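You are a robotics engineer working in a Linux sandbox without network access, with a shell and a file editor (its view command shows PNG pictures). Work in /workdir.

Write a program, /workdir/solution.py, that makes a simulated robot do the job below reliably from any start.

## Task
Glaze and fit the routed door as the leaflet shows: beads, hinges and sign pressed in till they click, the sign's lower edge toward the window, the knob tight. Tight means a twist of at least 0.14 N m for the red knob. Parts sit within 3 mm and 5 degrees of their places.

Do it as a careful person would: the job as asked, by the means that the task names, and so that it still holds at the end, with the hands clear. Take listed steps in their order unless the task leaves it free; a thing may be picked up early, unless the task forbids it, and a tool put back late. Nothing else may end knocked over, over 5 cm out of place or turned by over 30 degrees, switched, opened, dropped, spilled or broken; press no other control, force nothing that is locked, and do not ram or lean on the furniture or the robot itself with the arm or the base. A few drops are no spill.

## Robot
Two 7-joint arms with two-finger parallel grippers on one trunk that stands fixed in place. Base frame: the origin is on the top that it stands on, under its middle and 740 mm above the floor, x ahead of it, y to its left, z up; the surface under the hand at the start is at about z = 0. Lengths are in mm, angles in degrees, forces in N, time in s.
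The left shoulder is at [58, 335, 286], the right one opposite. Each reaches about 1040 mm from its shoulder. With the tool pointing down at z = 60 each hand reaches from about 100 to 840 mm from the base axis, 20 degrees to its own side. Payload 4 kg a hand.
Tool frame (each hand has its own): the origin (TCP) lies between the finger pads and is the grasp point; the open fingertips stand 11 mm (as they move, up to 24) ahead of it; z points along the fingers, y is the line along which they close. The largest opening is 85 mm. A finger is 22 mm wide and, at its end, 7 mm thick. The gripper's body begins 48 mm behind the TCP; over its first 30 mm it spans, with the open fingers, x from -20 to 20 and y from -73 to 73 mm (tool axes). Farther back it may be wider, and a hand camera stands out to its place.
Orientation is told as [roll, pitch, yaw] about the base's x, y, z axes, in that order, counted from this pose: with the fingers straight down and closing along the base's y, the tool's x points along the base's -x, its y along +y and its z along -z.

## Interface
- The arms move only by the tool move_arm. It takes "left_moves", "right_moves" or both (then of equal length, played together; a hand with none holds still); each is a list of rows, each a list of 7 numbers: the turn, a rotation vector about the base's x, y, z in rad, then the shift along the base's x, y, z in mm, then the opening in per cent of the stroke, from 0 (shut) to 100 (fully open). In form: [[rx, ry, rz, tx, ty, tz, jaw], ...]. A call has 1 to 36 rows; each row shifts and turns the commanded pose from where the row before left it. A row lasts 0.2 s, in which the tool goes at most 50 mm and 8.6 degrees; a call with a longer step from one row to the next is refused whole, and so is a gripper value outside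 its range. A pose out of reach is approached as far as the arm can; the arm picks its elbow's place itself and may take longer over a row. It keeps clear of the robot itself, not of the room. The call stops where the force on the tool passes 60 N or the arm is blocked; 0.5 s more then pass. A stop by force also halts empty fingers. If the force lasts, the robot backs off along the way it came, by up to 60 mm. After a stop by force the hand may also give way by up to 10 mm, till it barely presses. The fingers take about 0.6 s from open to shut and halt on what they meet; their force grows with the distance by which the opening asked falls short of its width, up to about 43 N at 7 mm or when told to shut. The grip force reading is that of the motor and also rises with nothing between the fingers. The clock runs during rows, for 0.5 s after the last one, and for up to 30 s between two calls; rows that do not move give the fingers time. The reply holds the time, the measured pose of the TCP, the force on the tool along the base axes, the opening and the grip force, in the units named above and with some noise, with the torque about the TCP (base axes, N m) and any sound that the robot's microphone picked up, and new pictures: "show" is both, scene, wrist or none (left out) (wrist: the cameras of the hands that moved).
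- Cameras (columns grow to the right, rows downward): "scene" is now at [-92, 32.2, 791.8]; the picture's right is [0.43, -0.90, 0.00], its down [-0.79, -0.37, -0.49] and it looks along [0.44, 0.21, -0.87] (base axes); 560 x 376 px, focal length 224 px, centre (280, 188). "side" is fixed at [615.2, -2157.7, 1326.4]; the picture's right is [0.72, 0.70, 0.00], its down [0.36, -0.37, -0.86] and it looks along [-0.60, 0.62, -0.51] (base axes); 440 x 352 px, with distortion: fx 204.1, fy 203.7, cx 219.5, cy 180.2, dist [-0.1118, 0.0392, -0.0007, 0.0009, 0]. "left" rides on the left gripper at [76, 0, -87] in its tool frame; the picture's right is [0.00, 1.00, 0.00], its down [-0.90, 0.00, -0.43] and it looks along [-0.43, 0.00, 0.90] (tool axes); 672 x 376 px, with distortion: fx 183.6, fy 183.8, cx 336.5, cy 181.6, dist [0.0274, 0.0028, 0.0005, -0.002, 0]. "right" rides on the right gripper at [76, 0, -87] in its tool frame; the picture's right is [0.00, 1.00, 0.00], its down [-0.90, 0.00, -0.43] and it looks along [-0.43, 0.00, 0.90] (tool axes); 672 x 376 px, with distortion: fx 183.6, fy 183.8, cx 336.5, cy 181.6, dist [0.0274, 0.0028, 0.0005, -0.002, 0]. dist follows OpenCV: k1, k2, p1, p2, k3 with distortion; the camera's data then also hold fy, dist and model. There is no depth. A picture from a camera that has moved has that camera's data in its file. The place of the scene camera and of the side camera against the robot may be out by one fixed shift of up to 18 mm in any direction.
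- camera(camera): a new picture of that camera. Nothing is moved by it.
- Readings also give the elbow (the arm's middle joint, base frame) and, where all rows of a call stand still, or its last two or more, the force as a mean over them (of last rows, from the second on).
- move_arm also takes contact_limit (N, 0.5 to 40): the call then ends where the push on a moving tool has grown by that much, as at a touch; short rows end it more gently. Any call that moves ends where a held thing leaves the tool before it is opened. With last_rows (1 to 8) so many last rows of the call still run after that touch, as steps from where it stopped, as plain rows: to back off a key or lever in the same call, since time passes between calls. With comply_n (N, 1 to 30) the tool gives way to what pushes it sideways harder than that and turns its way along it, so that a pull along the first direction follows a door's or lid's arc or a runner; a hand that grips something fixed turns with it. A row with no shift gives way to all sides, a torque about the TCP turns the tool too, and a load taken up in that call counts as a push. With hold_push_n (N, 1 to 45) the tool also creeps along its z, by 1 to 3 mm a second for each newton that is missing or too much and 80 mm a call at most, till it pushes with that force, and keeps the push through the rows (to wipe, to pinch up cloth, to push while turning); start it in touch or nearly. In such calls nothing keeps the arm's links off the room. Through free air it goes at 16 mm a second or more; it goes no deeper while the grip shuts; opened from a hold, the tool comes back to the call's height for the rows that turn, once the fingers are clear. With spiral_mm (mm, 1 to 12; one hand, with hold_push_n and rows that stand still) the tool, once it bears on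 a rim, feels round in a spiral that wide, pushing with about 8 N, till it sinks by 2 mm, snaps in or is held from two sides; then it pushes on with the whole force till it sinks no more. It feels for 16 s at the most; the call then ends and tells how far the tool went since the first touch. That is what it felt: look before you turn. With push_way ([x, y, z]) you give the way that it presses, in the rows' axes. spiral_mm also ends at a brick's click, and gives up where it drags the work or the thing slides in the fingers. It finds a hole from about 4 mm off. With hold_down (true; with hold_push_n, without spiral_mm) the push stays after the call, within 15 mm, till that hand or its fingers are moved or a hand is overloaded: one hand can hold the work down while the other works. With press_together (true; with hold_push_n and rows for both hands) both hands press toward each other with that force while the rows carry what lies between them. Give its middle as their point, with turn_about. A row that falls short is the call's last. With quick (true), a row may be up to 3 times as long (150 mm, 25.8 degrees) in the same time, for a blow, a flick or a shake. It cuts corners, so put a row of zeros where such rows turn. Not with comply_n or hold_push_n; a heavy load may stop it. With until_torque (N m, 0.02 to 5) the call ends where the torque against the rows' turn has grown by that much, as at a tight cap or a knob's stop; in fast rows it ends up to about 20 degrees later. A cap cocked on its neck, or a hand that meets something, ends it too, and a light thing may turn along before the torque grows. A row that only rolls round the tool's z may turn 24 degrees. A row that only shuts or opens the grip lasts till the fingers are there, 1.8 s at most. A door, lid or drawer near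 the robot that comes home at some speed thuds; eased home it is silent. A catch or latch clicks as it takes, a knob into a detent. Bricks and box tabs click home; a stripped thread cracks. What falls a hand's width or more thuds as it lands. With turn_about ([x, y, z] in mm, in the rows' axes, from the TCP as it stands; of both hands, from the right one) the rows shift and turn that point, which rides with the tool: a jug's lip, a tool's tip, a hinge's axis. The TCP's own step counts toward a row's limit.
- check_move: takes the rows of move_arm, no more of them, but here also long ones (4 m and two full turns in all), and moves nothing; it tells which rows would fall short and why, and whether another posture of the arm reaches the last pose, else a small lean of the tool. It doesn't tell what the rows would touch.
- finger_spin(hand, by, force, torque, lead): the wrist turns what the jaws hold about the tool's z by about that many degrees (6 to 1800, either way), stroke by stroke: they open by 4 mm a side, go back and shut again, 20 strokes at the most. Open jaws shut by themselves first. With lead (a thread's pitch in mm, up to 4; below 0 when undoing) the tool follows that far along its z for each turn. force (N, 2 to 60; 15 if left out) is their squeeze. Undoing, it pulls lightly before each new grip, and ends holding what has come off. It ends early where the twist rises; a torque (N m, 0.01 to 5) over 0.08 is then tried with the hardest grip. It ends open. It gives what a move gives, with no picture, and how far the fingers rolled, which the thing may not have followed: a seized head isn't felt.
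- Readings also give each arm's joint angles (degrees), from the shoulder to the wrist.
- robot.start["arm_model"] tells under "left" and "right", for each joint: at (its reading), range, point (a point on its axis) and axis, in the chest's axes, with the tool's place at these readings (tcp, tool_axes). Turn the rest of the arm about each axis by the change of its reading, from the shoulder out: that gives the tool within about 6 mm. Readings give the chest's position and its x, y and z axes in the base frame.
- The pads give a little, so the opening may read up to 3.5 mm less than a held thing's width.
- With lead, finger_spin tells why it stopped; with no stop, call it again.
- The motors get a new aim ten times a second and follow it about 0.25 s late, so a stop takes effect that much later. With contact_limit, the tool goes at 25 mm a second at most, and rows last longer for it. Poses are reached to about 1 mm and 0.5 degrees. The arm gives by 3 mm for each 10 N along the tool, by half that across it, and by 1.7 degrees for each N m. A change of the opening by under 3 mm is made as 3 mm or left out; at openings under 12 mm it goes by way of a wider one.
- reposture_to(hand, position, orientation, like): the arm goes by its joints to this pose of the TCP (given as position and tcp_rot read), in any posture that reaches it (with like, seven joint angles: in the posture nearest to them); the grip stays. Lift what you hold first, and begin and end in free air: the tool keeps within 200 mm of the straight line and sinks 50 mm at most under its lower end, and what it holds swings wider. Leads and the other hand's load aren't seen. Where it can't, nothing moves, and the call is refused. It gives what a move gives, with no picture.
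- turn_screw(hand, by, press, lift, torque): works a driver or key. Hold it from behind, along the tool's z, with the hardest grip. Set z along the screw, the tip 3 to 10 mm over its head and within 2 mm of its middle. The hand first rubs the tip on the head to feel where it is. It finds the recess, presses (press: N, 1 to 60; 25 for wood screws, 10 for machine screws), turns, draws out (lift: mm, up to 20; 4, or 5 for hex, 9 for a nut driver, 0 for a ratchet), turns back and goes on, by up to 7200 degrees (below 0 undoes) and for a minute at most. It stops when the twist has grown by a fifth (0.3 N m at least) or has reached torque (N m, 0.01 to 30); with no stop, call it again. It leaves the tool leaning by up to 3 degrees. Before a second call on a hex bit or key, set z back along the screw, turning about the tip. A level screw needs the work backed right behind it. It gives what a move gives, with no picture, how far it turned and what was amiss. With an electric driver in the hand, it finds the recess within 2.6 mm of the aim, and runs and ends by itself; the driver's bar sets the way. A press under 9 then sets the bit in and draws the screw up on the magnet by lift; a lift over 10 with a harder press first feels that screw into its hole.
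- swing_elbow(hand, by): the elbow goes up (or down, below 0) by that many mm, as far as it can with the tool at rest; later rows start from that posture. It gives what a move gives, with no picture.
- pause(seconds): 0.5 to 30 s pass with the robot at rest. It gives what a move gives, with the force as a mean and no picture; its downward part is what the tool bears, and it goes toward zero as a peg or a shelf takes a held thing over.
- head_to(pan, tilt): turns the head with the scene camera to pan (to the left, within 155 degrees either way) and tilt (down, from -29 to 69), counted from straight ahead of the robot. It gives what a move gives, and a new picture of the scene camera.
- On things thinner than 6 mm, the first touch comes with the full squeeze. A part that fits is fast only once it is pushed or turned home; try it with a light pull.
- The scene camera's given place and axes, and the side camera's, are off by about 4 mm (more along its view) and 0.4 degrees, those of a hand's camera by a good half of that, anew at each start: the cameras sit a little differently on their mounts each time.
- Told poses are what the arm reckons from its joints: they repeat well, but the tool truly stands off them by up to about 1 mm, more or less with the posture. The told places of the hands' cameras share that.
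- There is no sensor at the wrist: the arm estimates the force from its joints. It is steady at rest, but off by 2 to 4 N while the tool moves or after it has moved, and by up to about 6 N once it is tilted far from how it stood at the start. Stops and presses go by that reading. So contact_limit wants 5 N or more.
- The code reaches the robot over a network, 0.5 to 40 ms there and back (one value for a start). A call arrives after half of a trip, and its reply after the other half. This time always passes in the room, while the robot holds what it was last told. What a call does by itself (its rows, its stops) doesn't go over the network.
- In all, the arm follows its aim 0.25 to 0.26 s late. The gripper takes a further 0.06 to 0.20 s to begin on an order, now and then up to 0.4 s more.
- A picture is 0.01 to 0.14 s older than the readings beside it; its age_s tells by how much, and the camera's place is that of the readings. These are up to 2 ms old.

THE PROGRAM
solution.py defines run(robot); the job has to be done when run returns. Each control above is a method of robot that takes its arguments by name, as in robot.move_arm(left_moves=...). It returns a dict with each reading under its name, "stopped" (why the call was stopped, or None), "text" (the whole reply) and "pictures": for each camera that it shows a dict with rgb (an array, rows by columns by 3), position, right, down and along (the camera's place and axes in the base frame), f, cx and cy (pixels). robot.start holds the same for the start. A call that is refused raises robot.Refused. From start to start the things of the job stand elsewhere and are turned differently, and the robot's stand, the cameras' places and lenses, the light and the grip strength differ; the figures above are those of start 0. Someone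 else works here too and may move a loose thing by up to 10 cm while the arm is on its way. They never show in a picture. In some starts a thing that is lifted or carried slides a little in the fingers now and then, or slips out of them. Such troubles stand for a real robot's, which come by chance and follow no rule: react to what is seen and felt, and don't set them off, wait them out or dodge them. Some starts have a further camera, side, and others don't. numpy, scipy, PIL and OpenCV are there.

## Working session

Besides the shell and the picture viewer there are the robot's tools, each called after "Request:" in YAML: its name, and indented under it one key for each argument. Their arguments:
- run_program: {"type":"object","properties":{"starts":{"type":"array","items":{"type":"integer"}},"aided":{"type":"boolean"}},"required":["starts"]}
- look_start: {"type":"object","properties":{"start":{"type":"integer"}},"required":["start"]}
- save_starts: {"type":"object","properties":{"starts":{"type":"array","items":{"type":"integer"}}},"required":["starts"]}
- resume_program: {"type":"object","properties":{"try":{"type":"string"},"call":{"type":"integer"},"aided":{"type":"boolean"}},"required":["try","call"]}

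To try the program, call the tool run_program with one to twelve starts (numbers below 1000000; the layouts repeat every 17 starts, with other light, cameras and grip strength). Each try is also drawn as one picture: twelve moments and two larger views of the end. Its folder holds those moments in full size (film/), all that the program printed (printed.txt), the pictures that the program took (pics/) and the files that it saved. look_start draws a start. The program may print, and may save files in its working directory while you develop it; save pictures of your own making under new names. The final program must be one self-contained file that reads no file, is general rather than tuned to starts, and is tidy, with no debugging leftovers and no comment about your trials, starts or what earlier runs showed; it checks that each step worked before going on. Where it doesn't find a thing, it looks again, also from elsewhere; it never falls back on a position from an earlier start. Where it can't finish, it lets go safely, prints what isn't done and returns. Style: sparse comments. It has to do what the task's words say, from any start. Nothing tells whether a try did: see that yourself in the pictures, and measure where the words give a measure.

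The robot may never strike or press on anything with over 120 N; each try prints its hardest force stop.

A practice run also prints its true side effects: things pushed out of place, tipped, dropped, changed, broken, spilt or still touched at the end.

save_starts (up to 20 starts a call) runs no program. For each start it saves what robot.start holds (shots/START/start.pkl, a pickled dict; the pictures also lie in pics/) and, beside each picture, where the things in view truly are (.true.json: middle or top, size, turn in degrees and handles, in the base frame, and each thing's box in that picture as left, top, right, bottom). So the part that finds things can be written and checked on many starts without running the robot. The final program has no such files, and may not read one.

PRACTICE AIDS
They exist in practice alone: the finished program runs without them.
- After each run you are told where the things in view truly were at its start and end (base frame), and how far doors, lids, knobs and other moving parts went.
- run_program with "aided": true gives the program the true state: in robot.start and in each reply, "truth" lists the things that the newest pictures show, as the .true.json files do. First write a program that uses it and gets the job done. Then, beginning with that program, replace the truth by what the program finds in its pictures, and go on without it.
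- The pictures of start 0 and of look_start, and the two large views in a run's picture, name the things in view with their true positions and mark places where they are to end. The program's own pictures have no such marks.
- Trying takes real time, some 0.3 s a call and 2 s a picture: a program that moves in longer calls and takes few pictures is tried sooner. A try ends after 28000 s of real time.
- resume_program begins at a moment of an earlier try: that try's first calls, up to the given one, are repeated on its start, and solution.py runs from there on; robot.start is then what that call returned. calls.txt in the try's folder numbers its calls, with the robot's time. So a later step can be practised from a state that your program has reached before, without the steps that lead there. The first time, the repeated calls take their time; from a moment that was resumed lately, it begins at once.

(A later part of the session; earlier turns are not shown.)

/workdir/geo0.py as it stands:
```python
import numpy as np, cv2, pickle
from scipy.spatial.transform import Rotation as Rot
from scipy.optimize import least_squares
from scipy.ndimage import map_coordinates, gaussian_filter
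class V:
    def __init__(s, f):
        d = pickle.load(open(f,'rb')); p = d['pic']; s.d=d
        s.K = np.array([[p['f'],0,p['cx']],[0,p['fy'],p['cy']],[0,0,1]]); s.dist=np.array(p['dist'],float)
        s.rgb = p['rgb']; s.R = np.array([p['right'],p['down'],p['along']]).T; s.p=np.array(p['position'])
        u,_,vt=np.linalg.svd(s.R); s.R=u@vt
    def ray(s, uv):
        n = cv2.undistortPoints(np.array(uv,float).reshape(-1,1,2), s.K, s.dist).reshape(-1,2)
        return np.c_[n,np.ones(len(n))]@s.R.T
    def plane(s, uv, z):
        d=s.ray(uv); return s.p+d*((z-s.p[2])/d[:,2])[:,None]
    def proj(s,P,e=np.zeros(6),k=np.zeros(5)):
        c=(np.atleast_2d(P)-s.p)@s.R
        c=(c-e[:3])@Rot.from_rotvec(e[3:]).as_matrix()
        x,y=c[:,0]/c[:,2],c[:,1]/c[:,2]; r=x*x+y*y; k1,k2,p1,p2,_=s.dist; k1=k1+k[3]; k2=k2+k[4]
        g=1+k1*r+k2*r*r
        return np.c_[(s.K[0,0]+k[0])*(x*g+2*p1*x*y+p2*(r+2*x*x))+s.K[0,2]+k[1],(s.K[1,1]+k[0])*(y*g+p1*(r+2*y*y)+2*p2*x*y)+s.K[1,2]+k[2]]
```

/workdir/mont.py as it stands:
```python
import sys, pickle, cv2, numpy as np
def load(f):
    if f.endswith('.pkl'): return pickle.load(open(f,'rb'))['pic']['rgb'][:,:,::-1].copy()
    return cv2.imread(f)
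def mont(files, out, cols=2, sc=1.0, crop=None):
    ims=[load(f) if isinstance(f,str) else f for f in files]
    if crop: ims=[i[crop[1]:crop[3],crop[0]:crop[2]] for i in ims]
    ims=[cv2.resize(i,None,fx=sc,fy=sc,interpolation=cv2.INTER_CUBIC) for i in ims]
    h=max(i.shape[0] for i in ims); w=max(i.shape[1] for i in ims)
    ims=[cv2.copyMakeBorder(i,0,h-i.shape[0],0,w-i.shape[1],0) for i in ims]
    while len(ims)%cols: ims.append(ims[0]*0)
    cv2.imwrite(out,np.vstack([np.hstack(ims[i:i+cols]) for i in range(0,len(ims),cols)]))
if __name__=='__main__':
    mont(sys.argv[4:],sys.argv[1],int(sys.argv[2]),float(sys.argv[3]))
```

View /workdir/v/a.png

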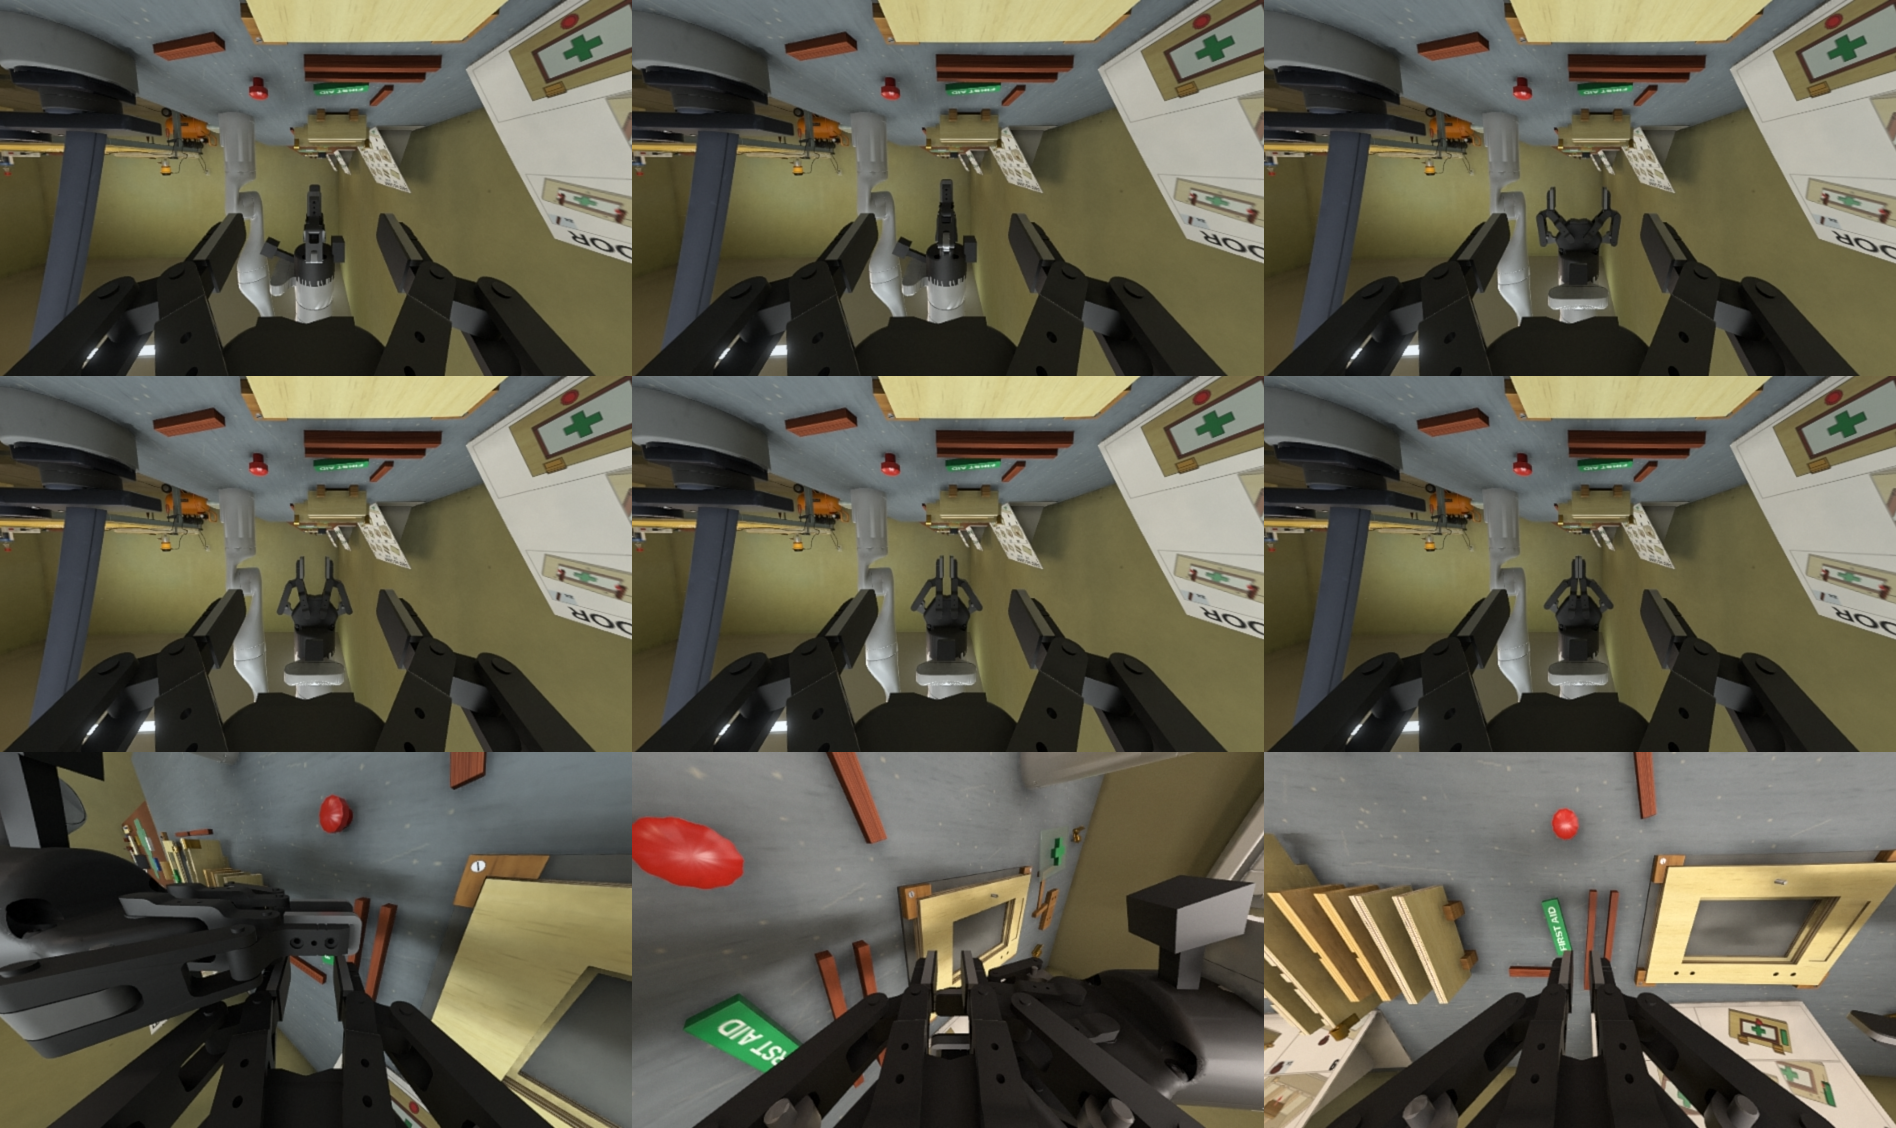

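```bash
cd /workdir; cat > t2.py <<'EOF'
from geo0 import *
d='runs/005_start0/'
out=[]
for n in ['gside13','gfront100','gfront45','gfront13']:
    v=V(d+n+'.pkl'); s=3
    xs,zs=np.meshgrid(np.arange(-80,110,1/s) if 'side' in n else np.arange(-80,80,1/s),np.arange(-230,40,1/s))
    P=np.stack([299.8-xs,xs*0-59.9,200.5-zs],-1).reshape(-1,3)
    u=v.proj(P).reshape(*xs.shape,2).astype(np.float32)
    im=cv2.remap(v.rgb,u[...,0],u[...,1],cv2.INTER_CUBIC)[:,:,::-1]
    im=(255*(im/255.)**.6).astype(np.uint8).copy()
    for x in range(-80,110,20): cv2.line(im,((x+80)*s,0),((x+80)*s,2000),(0,0,255) if x==0 else (255,200,0),1); cv2.putText(im,str(x),((x+80)*s,12),0,.4,(0,0,0))
    for z in range(-220,40,20): cv2.line(im,(0,(z+230)*s),(2000,(z+230)*s),(0,0,255) if z==0 else (255,200,0),1); cv2.putText(im,str(z),(0,(z+230)*s),0,.4,(0,0,0))
    out.append(im)
cv2.imwrite('v/a.png',np.hstack(out))
EOF
python3 t2.py
```

```text
(no output)
```

View /workdir/v/a.png

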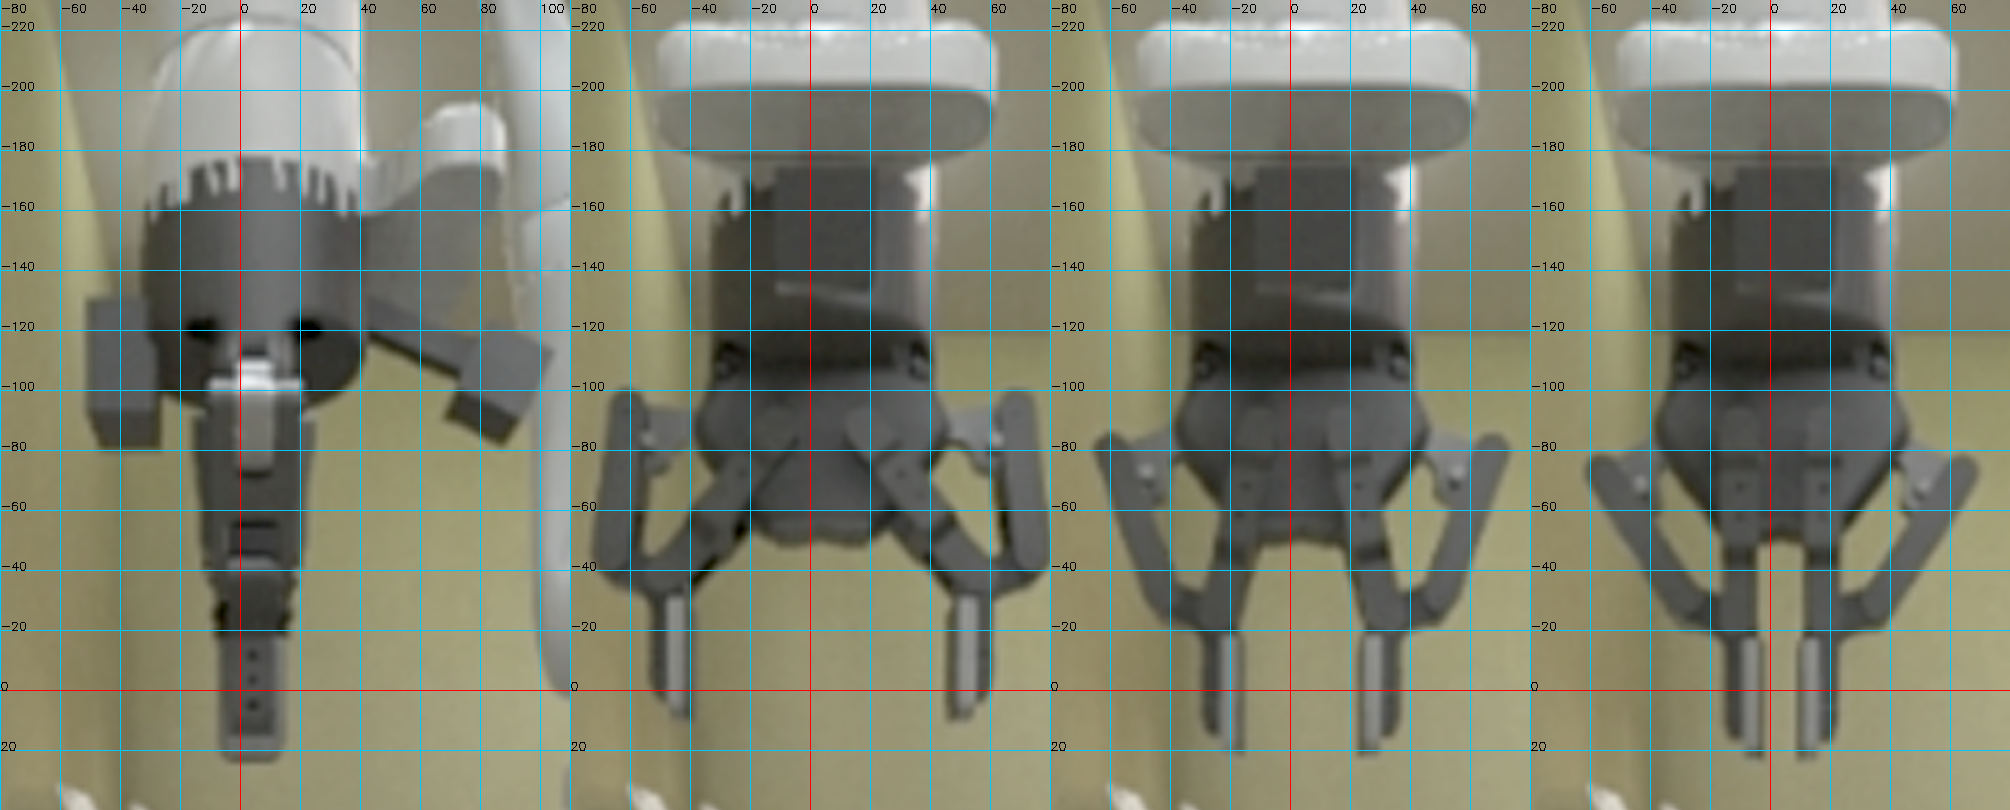

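Request:
save_starts:
  starts: [17,18,19,20,21,22,23,24,25,26,27,28,29,30,31,32,33,34,35,36]

```text
shots/17: start.pkl, pics/000_scene.true.json, pics/000_right.true.json, pics/000_left.true.json, pics/000_side.true.json
shots/18: start.pkl, pics/000_scene.true.json, pics/000_right.true.json, pics/000_left.true.json, pics/000_side.true.json
shots/19: start.pkl, pics/000_scene.true.json, pics/000_right.true.json, pics/000_left.true.json, pics/000_side.true.json
shots/20: start.pkl, pics/000_scene.true.json, pics/000_right.true.json, pics/000_left.true.json, pics/000_side.true.json
shots/21: start.pkl, pics/000_scene.true.json, pics/000_right.true.json, pics/000_left.true.json, pics/000_side.true.json
shots/22: start.pkl, pics/000_scene.true.json, pics/000_right.true.json, pics/000_left.true.json, pics/000_side.true.json
shots/23: start.pkl, pics/000_scene.true.json, pics/000_right.true.json, pics/000_left.true.json, pics/000_side.true.json
shots/24: start.pkl, pics/000_scene.true.json, pics/000_right.true.json, pics/000_left.true.json, pics/000_side.true.json
shots/25: start.pkl, pics/000_scene.true.json, pics/000_right.true.json, pics/000_left.true.json, pics/000_side.true.json
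shots/26: start.pkl, pics/000_scene.true.json, pics/000_right.true.json, pics/000_left.true.json, pics/000_side.true.json
shots/27: start.pkl, pics/000_scene.true.json, pics/000_right.true.json, pics/000_left.true.json, pics/000_side.true.json
shots/28: start.pkl, pics/000_scene.true.json, pics/000_right.true.json, pics/000_left.true.json, pics/000_side.true.json
shots/29: start.pkl, pics/000_scene.true.json, pics/000_right.true.json, pics/000_left.true.json, pics/000_side.true.json
shots/30: start.pkl, pics/000_scene.true.json, pics/000_right.true.json, pics/000_left.true.json, pics/000_side.true.json
shots/31: start.pkl, pics/000_scene.true.json, pics/000_right.true.json, pics/000_left.true.json, pics/000_side.true.json
shots/32: start.pkl, pics/000_scene.true.json, pics/000_right.true.json, pics/000_left.true.json, pics/000_side.true.json
shots/33: start.pkl, pics/000_scene.true.json, pics/000_right.true.json, pics/000_left.true.json, pics/000_side.true.json
shots/34: start.pkl, pics/000_scene.true.json, pics/000_right.true.json, pics/000_left.true.json, pics/000_side.true.json
shots/35: start.pkl, pics/000_scene.true.json, pics/000_right.true.json, pics/000_left.true.json, pics/000_side.true.json
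shots/36: start.pkl, pics/000_scene.true.json, pics/000_right.true.json, pics/000_left.true.json, pics/000_side.true.json
```

```bash
cd /workdir; python3 -c "
from mont import *
mont([f'shots/{s}/pics/000_{c}.png' for s in (15,32,1,18,10,2) for c in ('right','left')],'v/a.png',4,.72)
import json
for s in (15,32):
  T={}
  for c in ['scene','left','right','side']:
    try: t=json.load(open(f'shots/{s}/pics/000_{c}.true.json'))
    except: continue
    for th in t['things']: T[(th['name'],tuple(th['centre']))]=th['yaw']
  print(T)
"
```

```text
{('window pane', (712.0, 298.0, 16.0)): 33.0, ('long glazing bead', (146.0, 14.0, 9.0)): -34.0, ('long glazing bead', (165.0, 318.0, 6.0)): 51.0, ('short glazing bead', (306.0, -206.0, 6.0)): 68.0, ('knock-in hinge', (482.0, 585.0, 13.0)): -15.0, ('knock-in hinge', (671.0, 539.0, 13.0)): 42.0, ('red knob', (243.0, -151.0, 16.0)): -19.0, ('leaflet', (492.0, 9.0, 133.0)): -135.0, ('routed door frame', (325.0, 184.0, 21.0)): -135.0, ('pane rest', (516.0, 368.0, 7.0)): -45.0, ('hinge block', (643.0, 405.0, 8.0)): -129.0}
{('window pane', (712.0, 298.0, 16.0)): 33.0, ('long glazing bead', (146.0, 14.0, 9.0)): -34.0, ('long glazing bead', (165.0, 318.0, 6.0)): 51.0, ('short glazing bead', (306.0, -206.0, 6.0)): 68.0, ('first aid sign', (-20.0, 152.0, 6.0)): -15.0, ('knock-in hinge', (482.0, 585.0, 13.0)): -15.0, ('knock-in hinge', (671.0, 539.0, 13.0)): 42.0, ('red knob', (243.0, -151.0, 16.0)): -19.0, ('leaflet', (492.0, 9.0, 133.0)): -135.0, ('pane rest', (516.0, 368.0, 7.0)): -45.0, ('routed door frame', (325.0, 184.0, 21.0)): -135.0, ('hinge block', (643.0, 405.0, 8.0)): -129.0}
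```

View /workdir/v/a.png

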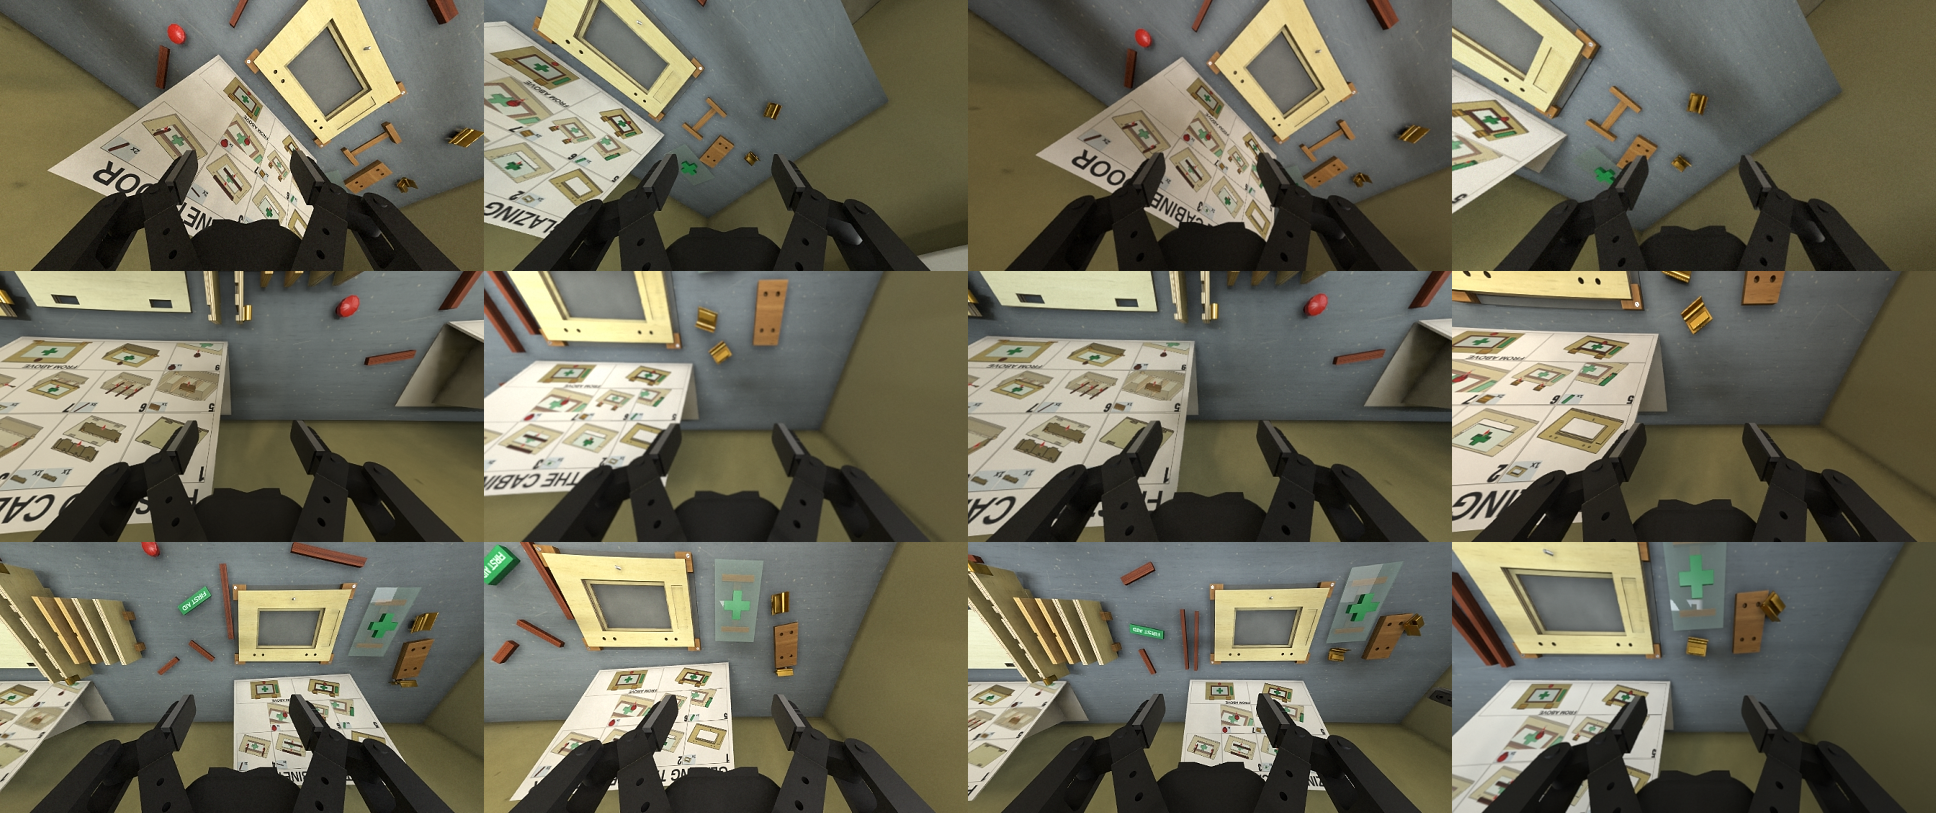

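```bash
cd /workdir
cat > t3.py <<'EOF'
import pickle,json,numpy as np,cv2
from collections import defaultdict
np.set_printoptions(precision=2,suppress=True,linewidth=170)
S=defaultdict(list)
for s in range(37):
    d=pickle.load(open(f'shots/{s}/start.pkl','rb'))
    for c in('left','right'):
        p=d['pictures'][c]; K=np.array([[p['f'],0,p['cx']],[0,p['fy'],p['cy']],[0,0,1]]); R=np.array([p['right'],p['down'],p['along']])
        def px(P):
            u=cv2.projectPoints((np.array(P,float).reshape(-1,3)-p['position'])@R.T,np.zeros(3),np.zeros(3),K,p['dist'])[0].reshape(-1,2).round().astype(int)
            u=u[(u[:,0]>0)&(u[:,0]<671)&(u[:,1]>0)&(u[:,1]<205)]
            return p['rgb'][u[:,1],u[:,0]].astype(float)
        im=p['rgb'][:200].reshape(-1,3).astype(float); sat=(im.max(1)-im.min(1))/(im.max(1)+1)
        t=np.median(im[(sat<.35)&(im.max(1)>50)&(im.max(1)<170)&(im[:,2]>im[:,0]*.9)],0); S['table'].append(t[None])
        for th in json.load(open(f'shots/{s}/pics/000_{c}.true.json'))['things']:
            n=th['name']; C=np.array(th['centre']); a=np.radians(th['yaw']); X=np.array([np.cos(a),np.sin(a),0]);Y=np.array([-X[1],X[0],0]);Z=np.array([0,0,1])
            u=np.linspace(-1,1,7)
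            if n.startswith('long'): P=[C+X*80*i for i in u]
            elif n.startswith('short'): P=[C+Y*35*i for i in u]
            elif n=='red knob': P=[C+Z*8+X*7*i+Y*7*j for i in u for j in u]
            elif n=='knock-in hinge': P=[C+X*12*i+Y*9*j for i in u for j in u]
            elif n=='hinge block': P=[C+Z*8+X*20*i+Y*25*j for i in u for j in u]
            elif n=='routed door frame': P=[C+Z*3+X*120*i+Y*80*j for i in (-1,1) for j in u]
            elif n=='window pane': P=[C+Z*5+X*15*i for i in u]; S['glass'].append(px([C-Z*5+X*80*i+Y*45*j for i in(-1,1) for j in (-1,1)]))
            elif n=='leaflet': P=[C+X*205*i+(Y*(-96+134*j)+Z*(-133+265*j)) for i in(-1,1) for j in (.1,.2,.3,.5)]
            else: continue
            S[n].append(px(P))
for n,v in S.items():
    a=np.vstack(v); h=cv2.cvtColor((a[None]/255).astype(np.float32),cv2.COLOR_RGB2HSV)[0]; h[:,0]=np.where(h[:,0]>300,h[:,0]-360,h[:,0])
    q=[1,5,25,50,75,95,99]
    print(n[:14].ljust(14),len(a),'H',np.percentile(h[:,0],q).round(),'S',np.percentile(h[:,1],q),'V',np.percentile(h[:,2],q))
t=np.vstack(S['table']); print(np.percentile(t/t[:,1:2],[0,10,50,90,100],axis=0))
EOF
python3 t3.py
```

```text
table          74 H [ 60.  83. 122. 154. 180. 192. 196.] S [0.02 0.03 0.04 0.06 0.07 0.1  0.16] V [0.32 0.33 0.39 0.43 0.46 0.5  0.52]
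glass          138 H [ 36.  43. 112. 132. 152. 168. 188.] S [0.05 0.06 0.09 0.1  0.12 0.19 0.33] V [0.34 0.4  0.45 0.51 0.57 0.7  0.8 ]
window pane    248 H [129. 131. 135. 137. 139. 143. 144.] S [0.27 0.31 0.45 0.53 0.61 0.71 0.73] V [0.37 0.43 0.53 0.6  0.65 0.76 0.78]
long glazing b 655 H [13. 14. 16. 16. 17. 19. 30.] S [0.39 0.52 0.57 0.61 0.66 0.77 0.84] V [0.14 0.17 0.27 0.42 0.49 0.59 0.7 ]
short glazing  595 H [ 14.  15.  16.  17.  18. 124. 180.] S [0.03 0.06 0.6  0.64 0.67 0.78 0.87] V [0.17 0.23 0.4  0.45 0.51 0.6  0.94]
knock-in hinge 4461 H [29. 35. 39. 40. 42. 47. 55.] S [0.09 0.52 0.67 0.73 0.84 1.   1.  ] V [0.13 0.18 0.31 0.45 0.65 0.91 0.98]
red knob       1416 H [-1.  2.  3.  4.  4.  5.  6.] S [0.39 0.44 0.57 0.68 0.75 0.83 0.84] V [0.58 0.64 0.71 0.76 0.84 0.93 1.  ]
hinge block    2026 H [28. 29. 30. 31. 32. 35. 54.] S [0.16 0.57 0.6  0.63 0.65 0.68 0.76] V [0.27 0.36 0.42 0.47 0.51 0.6  0.66]
routed door fr 836 H [42. 44. 47. 49. 52. 60. 69.] S [0.22 0.26 0.32 0.35 0.37 0.41 0.43] V [0.64 0.72 0.8  0.86 0.93 1.   1.  ]
leaflet        260 H [ 31.  34.  38.  44.  53. 109. 171.] S [0.03 0.04 0.08 0.1  0.13 0.17 0.19] V [0.41 0.6  0.72 0.79 0.85 0.94 0.98]
[[0.84 1.   0.93]
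 [0.92 1.   0.96]
 [0.95 1.   0.98]
 [0.98 1.   1.01]
 [1.   1.   1.06]]
```

```bash
cd /workdir; mkdir -p src; cat > src/a_geom.py <<'EOF'
"""Glaze and fit the cabinet door: pane, long beads, short beads, sign, hinges, knob."""
import functools
import itertools

import cv2
import numpy as np
from scipy.spatial import ConvexHull
from scipy.spatial.transform import Rotation


# ---------------------------------------------------------------- poses and solids (mm, degrees)

def shift(x=0.0, y=0.0, z=0.0):
    T = np.eye(4)
    T[:3, 3] = x, y, z
    return T


def spin(rotvec):
    T = np.eye(4)
    T[:3, :3] = cv2.Rodrigues(np.asarray(rotvec, float))[0]
    return T


def turn(axis, angle):
    return spin(np.radians(angle) * np.eye(3)['xyz'.index(axis)])


def inv(T):
    return np.linalg.inv(T)


def apply(T, points):
    return np.asarray(points, float) @ T[:3, :3].T + T[:3, 3]


def placed(T, position):
    T = T.copy()
    T[:3, 3] = position
    return T


def rotvec(T):
    return Rotation.from_matrix(T[:3, :3]).as_rotvec()


def apart(A, B):
    """Distance and angle between two poses."""
    return np.linalg.norm(A[:3, 3] - B[:3, 3]), np.degrees(np.linalg.norm(rotvec(inv(A) @ B)))


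def heading(v):
    return np.degrees(np.arctan2(v[1], v[0]))


def unit(v):
    return v / np.maximum(np.linalg.norm(v, axis=-1, keepdims=True), 1e-9)


def leaning(up):
    """The smallest turn that takes z to this direction."""
    up = unit(np.asarray(up, float))
    axis = np.cross((0, 0, 1), up) if up[2] > -0.9999 else np.array([1.0, 0, 0])
    return spin(unit(axis) * np.arccos(np.clip(up[2], -1, 1)))


def box(xs, ys, zs):
    return np.array(list(itertools.product(xs, ys, zs)), float)


def lathe(*rings, sides=12):
    a = np.arange(sides) * 2 * np.pi / sides
    return np.vstack([np.c_[r * np.cos(a), r * np.sin(a), np.full(sides, z)] for r, z in rings])


class Shape:
    """A union of convex solids, with sample points along its edges."""

    def __init__(self, solids, step=3.0):
        self.solids, self.planes, samples = solids, [], []
        for corners in solids:
            hull = ConvexHull(corners)
            self.planes.append(np.unique(hull.equations.round(5), axis=0))
            for i, (tri, others) in enumerate(zip(hull.simplices, hull.neighbors)):
                for k, j in enumerate(others):
                    n1, n2 = hull.equations[i, :3], hull.equations[j, :3]
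                    if j > i and n1 @ n2 < 0.9999:
                        a, b = corners[np.delete(tri, k)]
                        n = max(1, round(np.linalg.norm(b - a) / step))
                        samples += [(a + (b - a) * (m + 0.5) / n, unit(b - a), n1, n2) for m in range(n)]
        self.points, self.dirs, self.normals1, self.normals2 = np.array(samples).transpose(1, 0, 2)
        self.corners = np.vstack(solids)
        self.cloud = np.vstack([self.corners, self.points])

    def distance(self, points):
        return np.min([(points @ p[:, :3].T + p[:, 3]).max(-1) for p in self.planes], axis=0)

    def hit(self, eye, points):
        """Where each ray from the eye first meets the shape, as a fraction of the way to its point."""
        first = np.full(len(points), np.inf)
        for p in self.planes:
            slope = (points - eye) @ p[:, :3].T
            t = -(p[:, :3] @ eye + p[:, 3]) / np.where(np.abs(slope) < 1e-9, 1e-9, slope)
            enter, leave = np.where(slope < 0, t, 0).max(1), np.where(slope >= 0, t, np.inf).min(1)
            first = np.where(enter < leave, np.minimum(first, enter), first)
        return first

    def outline(self, eye):
        """Edge samples on the silhouette: points, directions, outward normals, how squarely their face is seen."""
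        ray = unit(eye - self.points)
        c1, c2 = (ray * self.normals1).sum(1), (ray * self.normals2).sum(1)
        k = np.flatnonzero((c1 > 0) != (c2 > 0))
        out = unit(np.cross(ray[k], self.dirs[k]))
        out *= np.sign((out * (self.normals1[k] + self.normals2[k])).sum(1))[:, None]
        free = np.isinf(self.hit(eye, self.points[k] + 0.4 * out))
        k = k[free]
        return self.points[k], self.dirs[k], out[free], np.maximum(c1, c2)[k]


EOF
cat > ba_hinge.py <<'EOF'
exec(open('src/a_geom.py').read())
from geo0 import V
from scipy.optimize import least_squares
from scipy.ndimage import map_coordinates
np.set_printoptions(precision=2,suppress=True,linewidth=160)
Vs=[V(f'runs/004_start0/h{i}.pkl') for i in range(10)]
def solids(g):
    x0,pt,b0,b1,bw,bt,kx,kz,kr,l0,l1,lt,w=g
    kn=apply(shift(kx,0,kz)@turn('x',90),lathe((kr,-w),(kr,w),sides=12))
    return [box((x0,kx),(-w,w),(0,pt)),box((b0,b1),(-bw,bw),(pt,bt)),kn,box((l0,l1),(-w,w),(kz,lt))]
g0=np.array([-12,2.5,-7,7,19,11,23,3.5,3.5,23.5,26,24,24.])
T0=shift(548,580,13)@turn('z',199)@turn('y',25)@shift(-7.5,0,-7)
import sys
def draw(g,T,e,pv,out):
    S=Shape(solids(g),1.0); ims=[]
    for i,v in enumerate(Vs):
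        eye=apply(inv(T),v.p); ray=unit(eye-S.points)
        vis=(((ray*S.normals1).sum(1)>0)|((ray*S.normals2).sum(1)>0))&(S.hit(eye,S.points)>.997)
        u=v.proj(apply(T,S.points[vis]),e+pv[i]); c=u.mean(0).round().astype(int)-50
        im=cv2.resize(v.rgb[c[1]:c[1]+100,c[0]:c[0]+100,::-1],None,fx=5,fy=5,interpolation=cv2.INTER_CUBIC).copy()
        for p in (u-c+.5)*5-.5: cv2.circle(im,tuple(p.round().astype(int)),1,(255,0,255),-1)
        ims.append(im)
    cv2.imwrite(out,np.vstack([np.hstack([ims[i] for i in (0,1,2,5)]),np.hstack(ims[6:10])]))
x=np.r_[g0,np.zeros(12+60)]; n=len(g0)
def un(x): return x[:n],T0@shift(*x[n:n+3])@spin(x[n+3:n+6]),x[n+6:n+12],x[n+12:].reshape(-1,6)
for L in (4,3,2,2,1.5,1.5):
    g,T,e,pv=un(x); S=Shape(solids(g),2.0); M=[]
    J=[]
    # sample points as linear functions of the parameters
    W=[]
    for p in S.points:
        best=None
        for si,c in enumerate(solids(g)):
            for a,b in itertools.combinations(range(len(c)),2):
                d=c[b]-c[a]; t=(p-c[a])@d/(d@d)
                if 0<t<1 and np.linalg.norm(c[a]+t*d-p)<1e-6: off=sum(len(q) for q in solids(g)[:si]); best=(off+a,off+b,t);break
            if best: break
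        W.append(best)
    W=np.array(W); ia,ib,tt=W[:,0].astype(int),W[:,1].astype(int),W[:,2:]
    for i,v in enumerate(Vs):
        eye=apply(inv(T),v.p); ray=unit(eye-S.points); c1,c2=(ray*S.normals1).sum(1),(ray*S.normals2).sum(1)
        sharp=(S.normals1*S.normals2).sum(1)<.5
        vis=(((c1>0)!=(c2>0))|((c1>0.2)&(c2>0.2)&sharp))&(S.hit(eye,S.points)>.997)&(S.distance(S.points+.3*(S.normals1+S.normals2))>0.01)
        k=np.flatnonzero(vis); P=apply(T,S.points[k]); u=v.proj(P,e+pv[i]); t=unit(v.proj(apply(T,S.points[k]+.1*S.dirs[k]),e+pv[i])-u); nn=np.c_[t[:,1],-t[:,0]]
        s=np.arange(-L-.5,L+.51,.25); xy=u[:,None]+nn[:,None]*s[None,:,None]
        pr=np.stack([map_coordinates(v.rgb[...,c].astype(float),[xy[...,1],xy[...,0]],order=3) for c in range(3)],-1)
        d=np.linalg.norm(pr[:,4:]-pr[:,:-4],axis=2); j=d.argmax(1); ok=(j>0)&(j<d.shape[1]-1)&(d.max(1)>12)
        M.append((k[ok],(u+nn*s[2:-2][j][:,None])[ok],nn[ok]))
    def res(x):
        g,T,e,pv=un(x); C=np.vstack(solids(g)); P=apply(T,C[ia]*(1-tt)+C[ib]*tt)
        r=[((v.proj(P[k],e+pv[i])-u)*nn).sum(1) for i,(v,(k,u,nn)) in enumerate(zip(Vs,M))]
        return np.r_[np.concatenate(r),(g-g0)*.1,(g[2]+g[3])*20,e/np.array([2,2,2,.004,.004,.004])*.5,(pv/np.array([.3,.3,.3,.001,.001,.001])).ravel()*.5]
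    x=least_squares(res,x,loss='soft_l1',f_scale=.3,x_scale='jac',max_nfev=15).x
    print(x[:n],np.median(np.abs(res(x))))
g,T,e,pv=un(x); print(e, T, np.degrees(np.arccos(T[2,2]))); print(apply(T,np.vstack(solids(g)))[:,2].min())
draw(g,T,e,pv,'v/a.png')
EOF
python3 ba_hinge.py
```

```text
[-11.24   2.03  -7.2    7.2   19.4   11.09  25.41   5.21   2.74  24.71  26.19  23.58  23.94] 0.5839271650223763
[-11.23   1.39  -7.3    7.3   19.73  10.04  26.56   4.36   2.37  25.33  26.08  22.59  24.5 ] 0.4188394319889918
[-11.09   1.47  -7.21   7.21  19.6    9.69  26.62   3.76   1.9   24.76  25.78  22.26  24.28] 0.3768761636760425
[-10.72   1.25  -7.08   7.08  19.15   9.12  26.02   3.     1.54  24.41  25.15  21.11  23.74] 0.3528617100866923
[-10.53   0.45  -7.     7.    18.86   8.03  25.57   1.91   1.25  24.21  24.72  19.72  23.42] 0.2890345365360012
[-10.14   0.05  -6.91   6.91  18.39   7.36  24.82   1.57   1.42  23.88  24.07  18.8   22.89] 0.29674452898141407
[ 3.49  0.52  7.4   0.01 -0.   -0.  ] [[ -0.86   0.33  -0.38 556.51]
 [ -0.3   -0.94  -0.14 583.4 ]
 [ -0.41  -0.     0.91  15.22]
 [  0.     0.     0.     1.  ]] 24.121511677755514
4.9705001911763524
```

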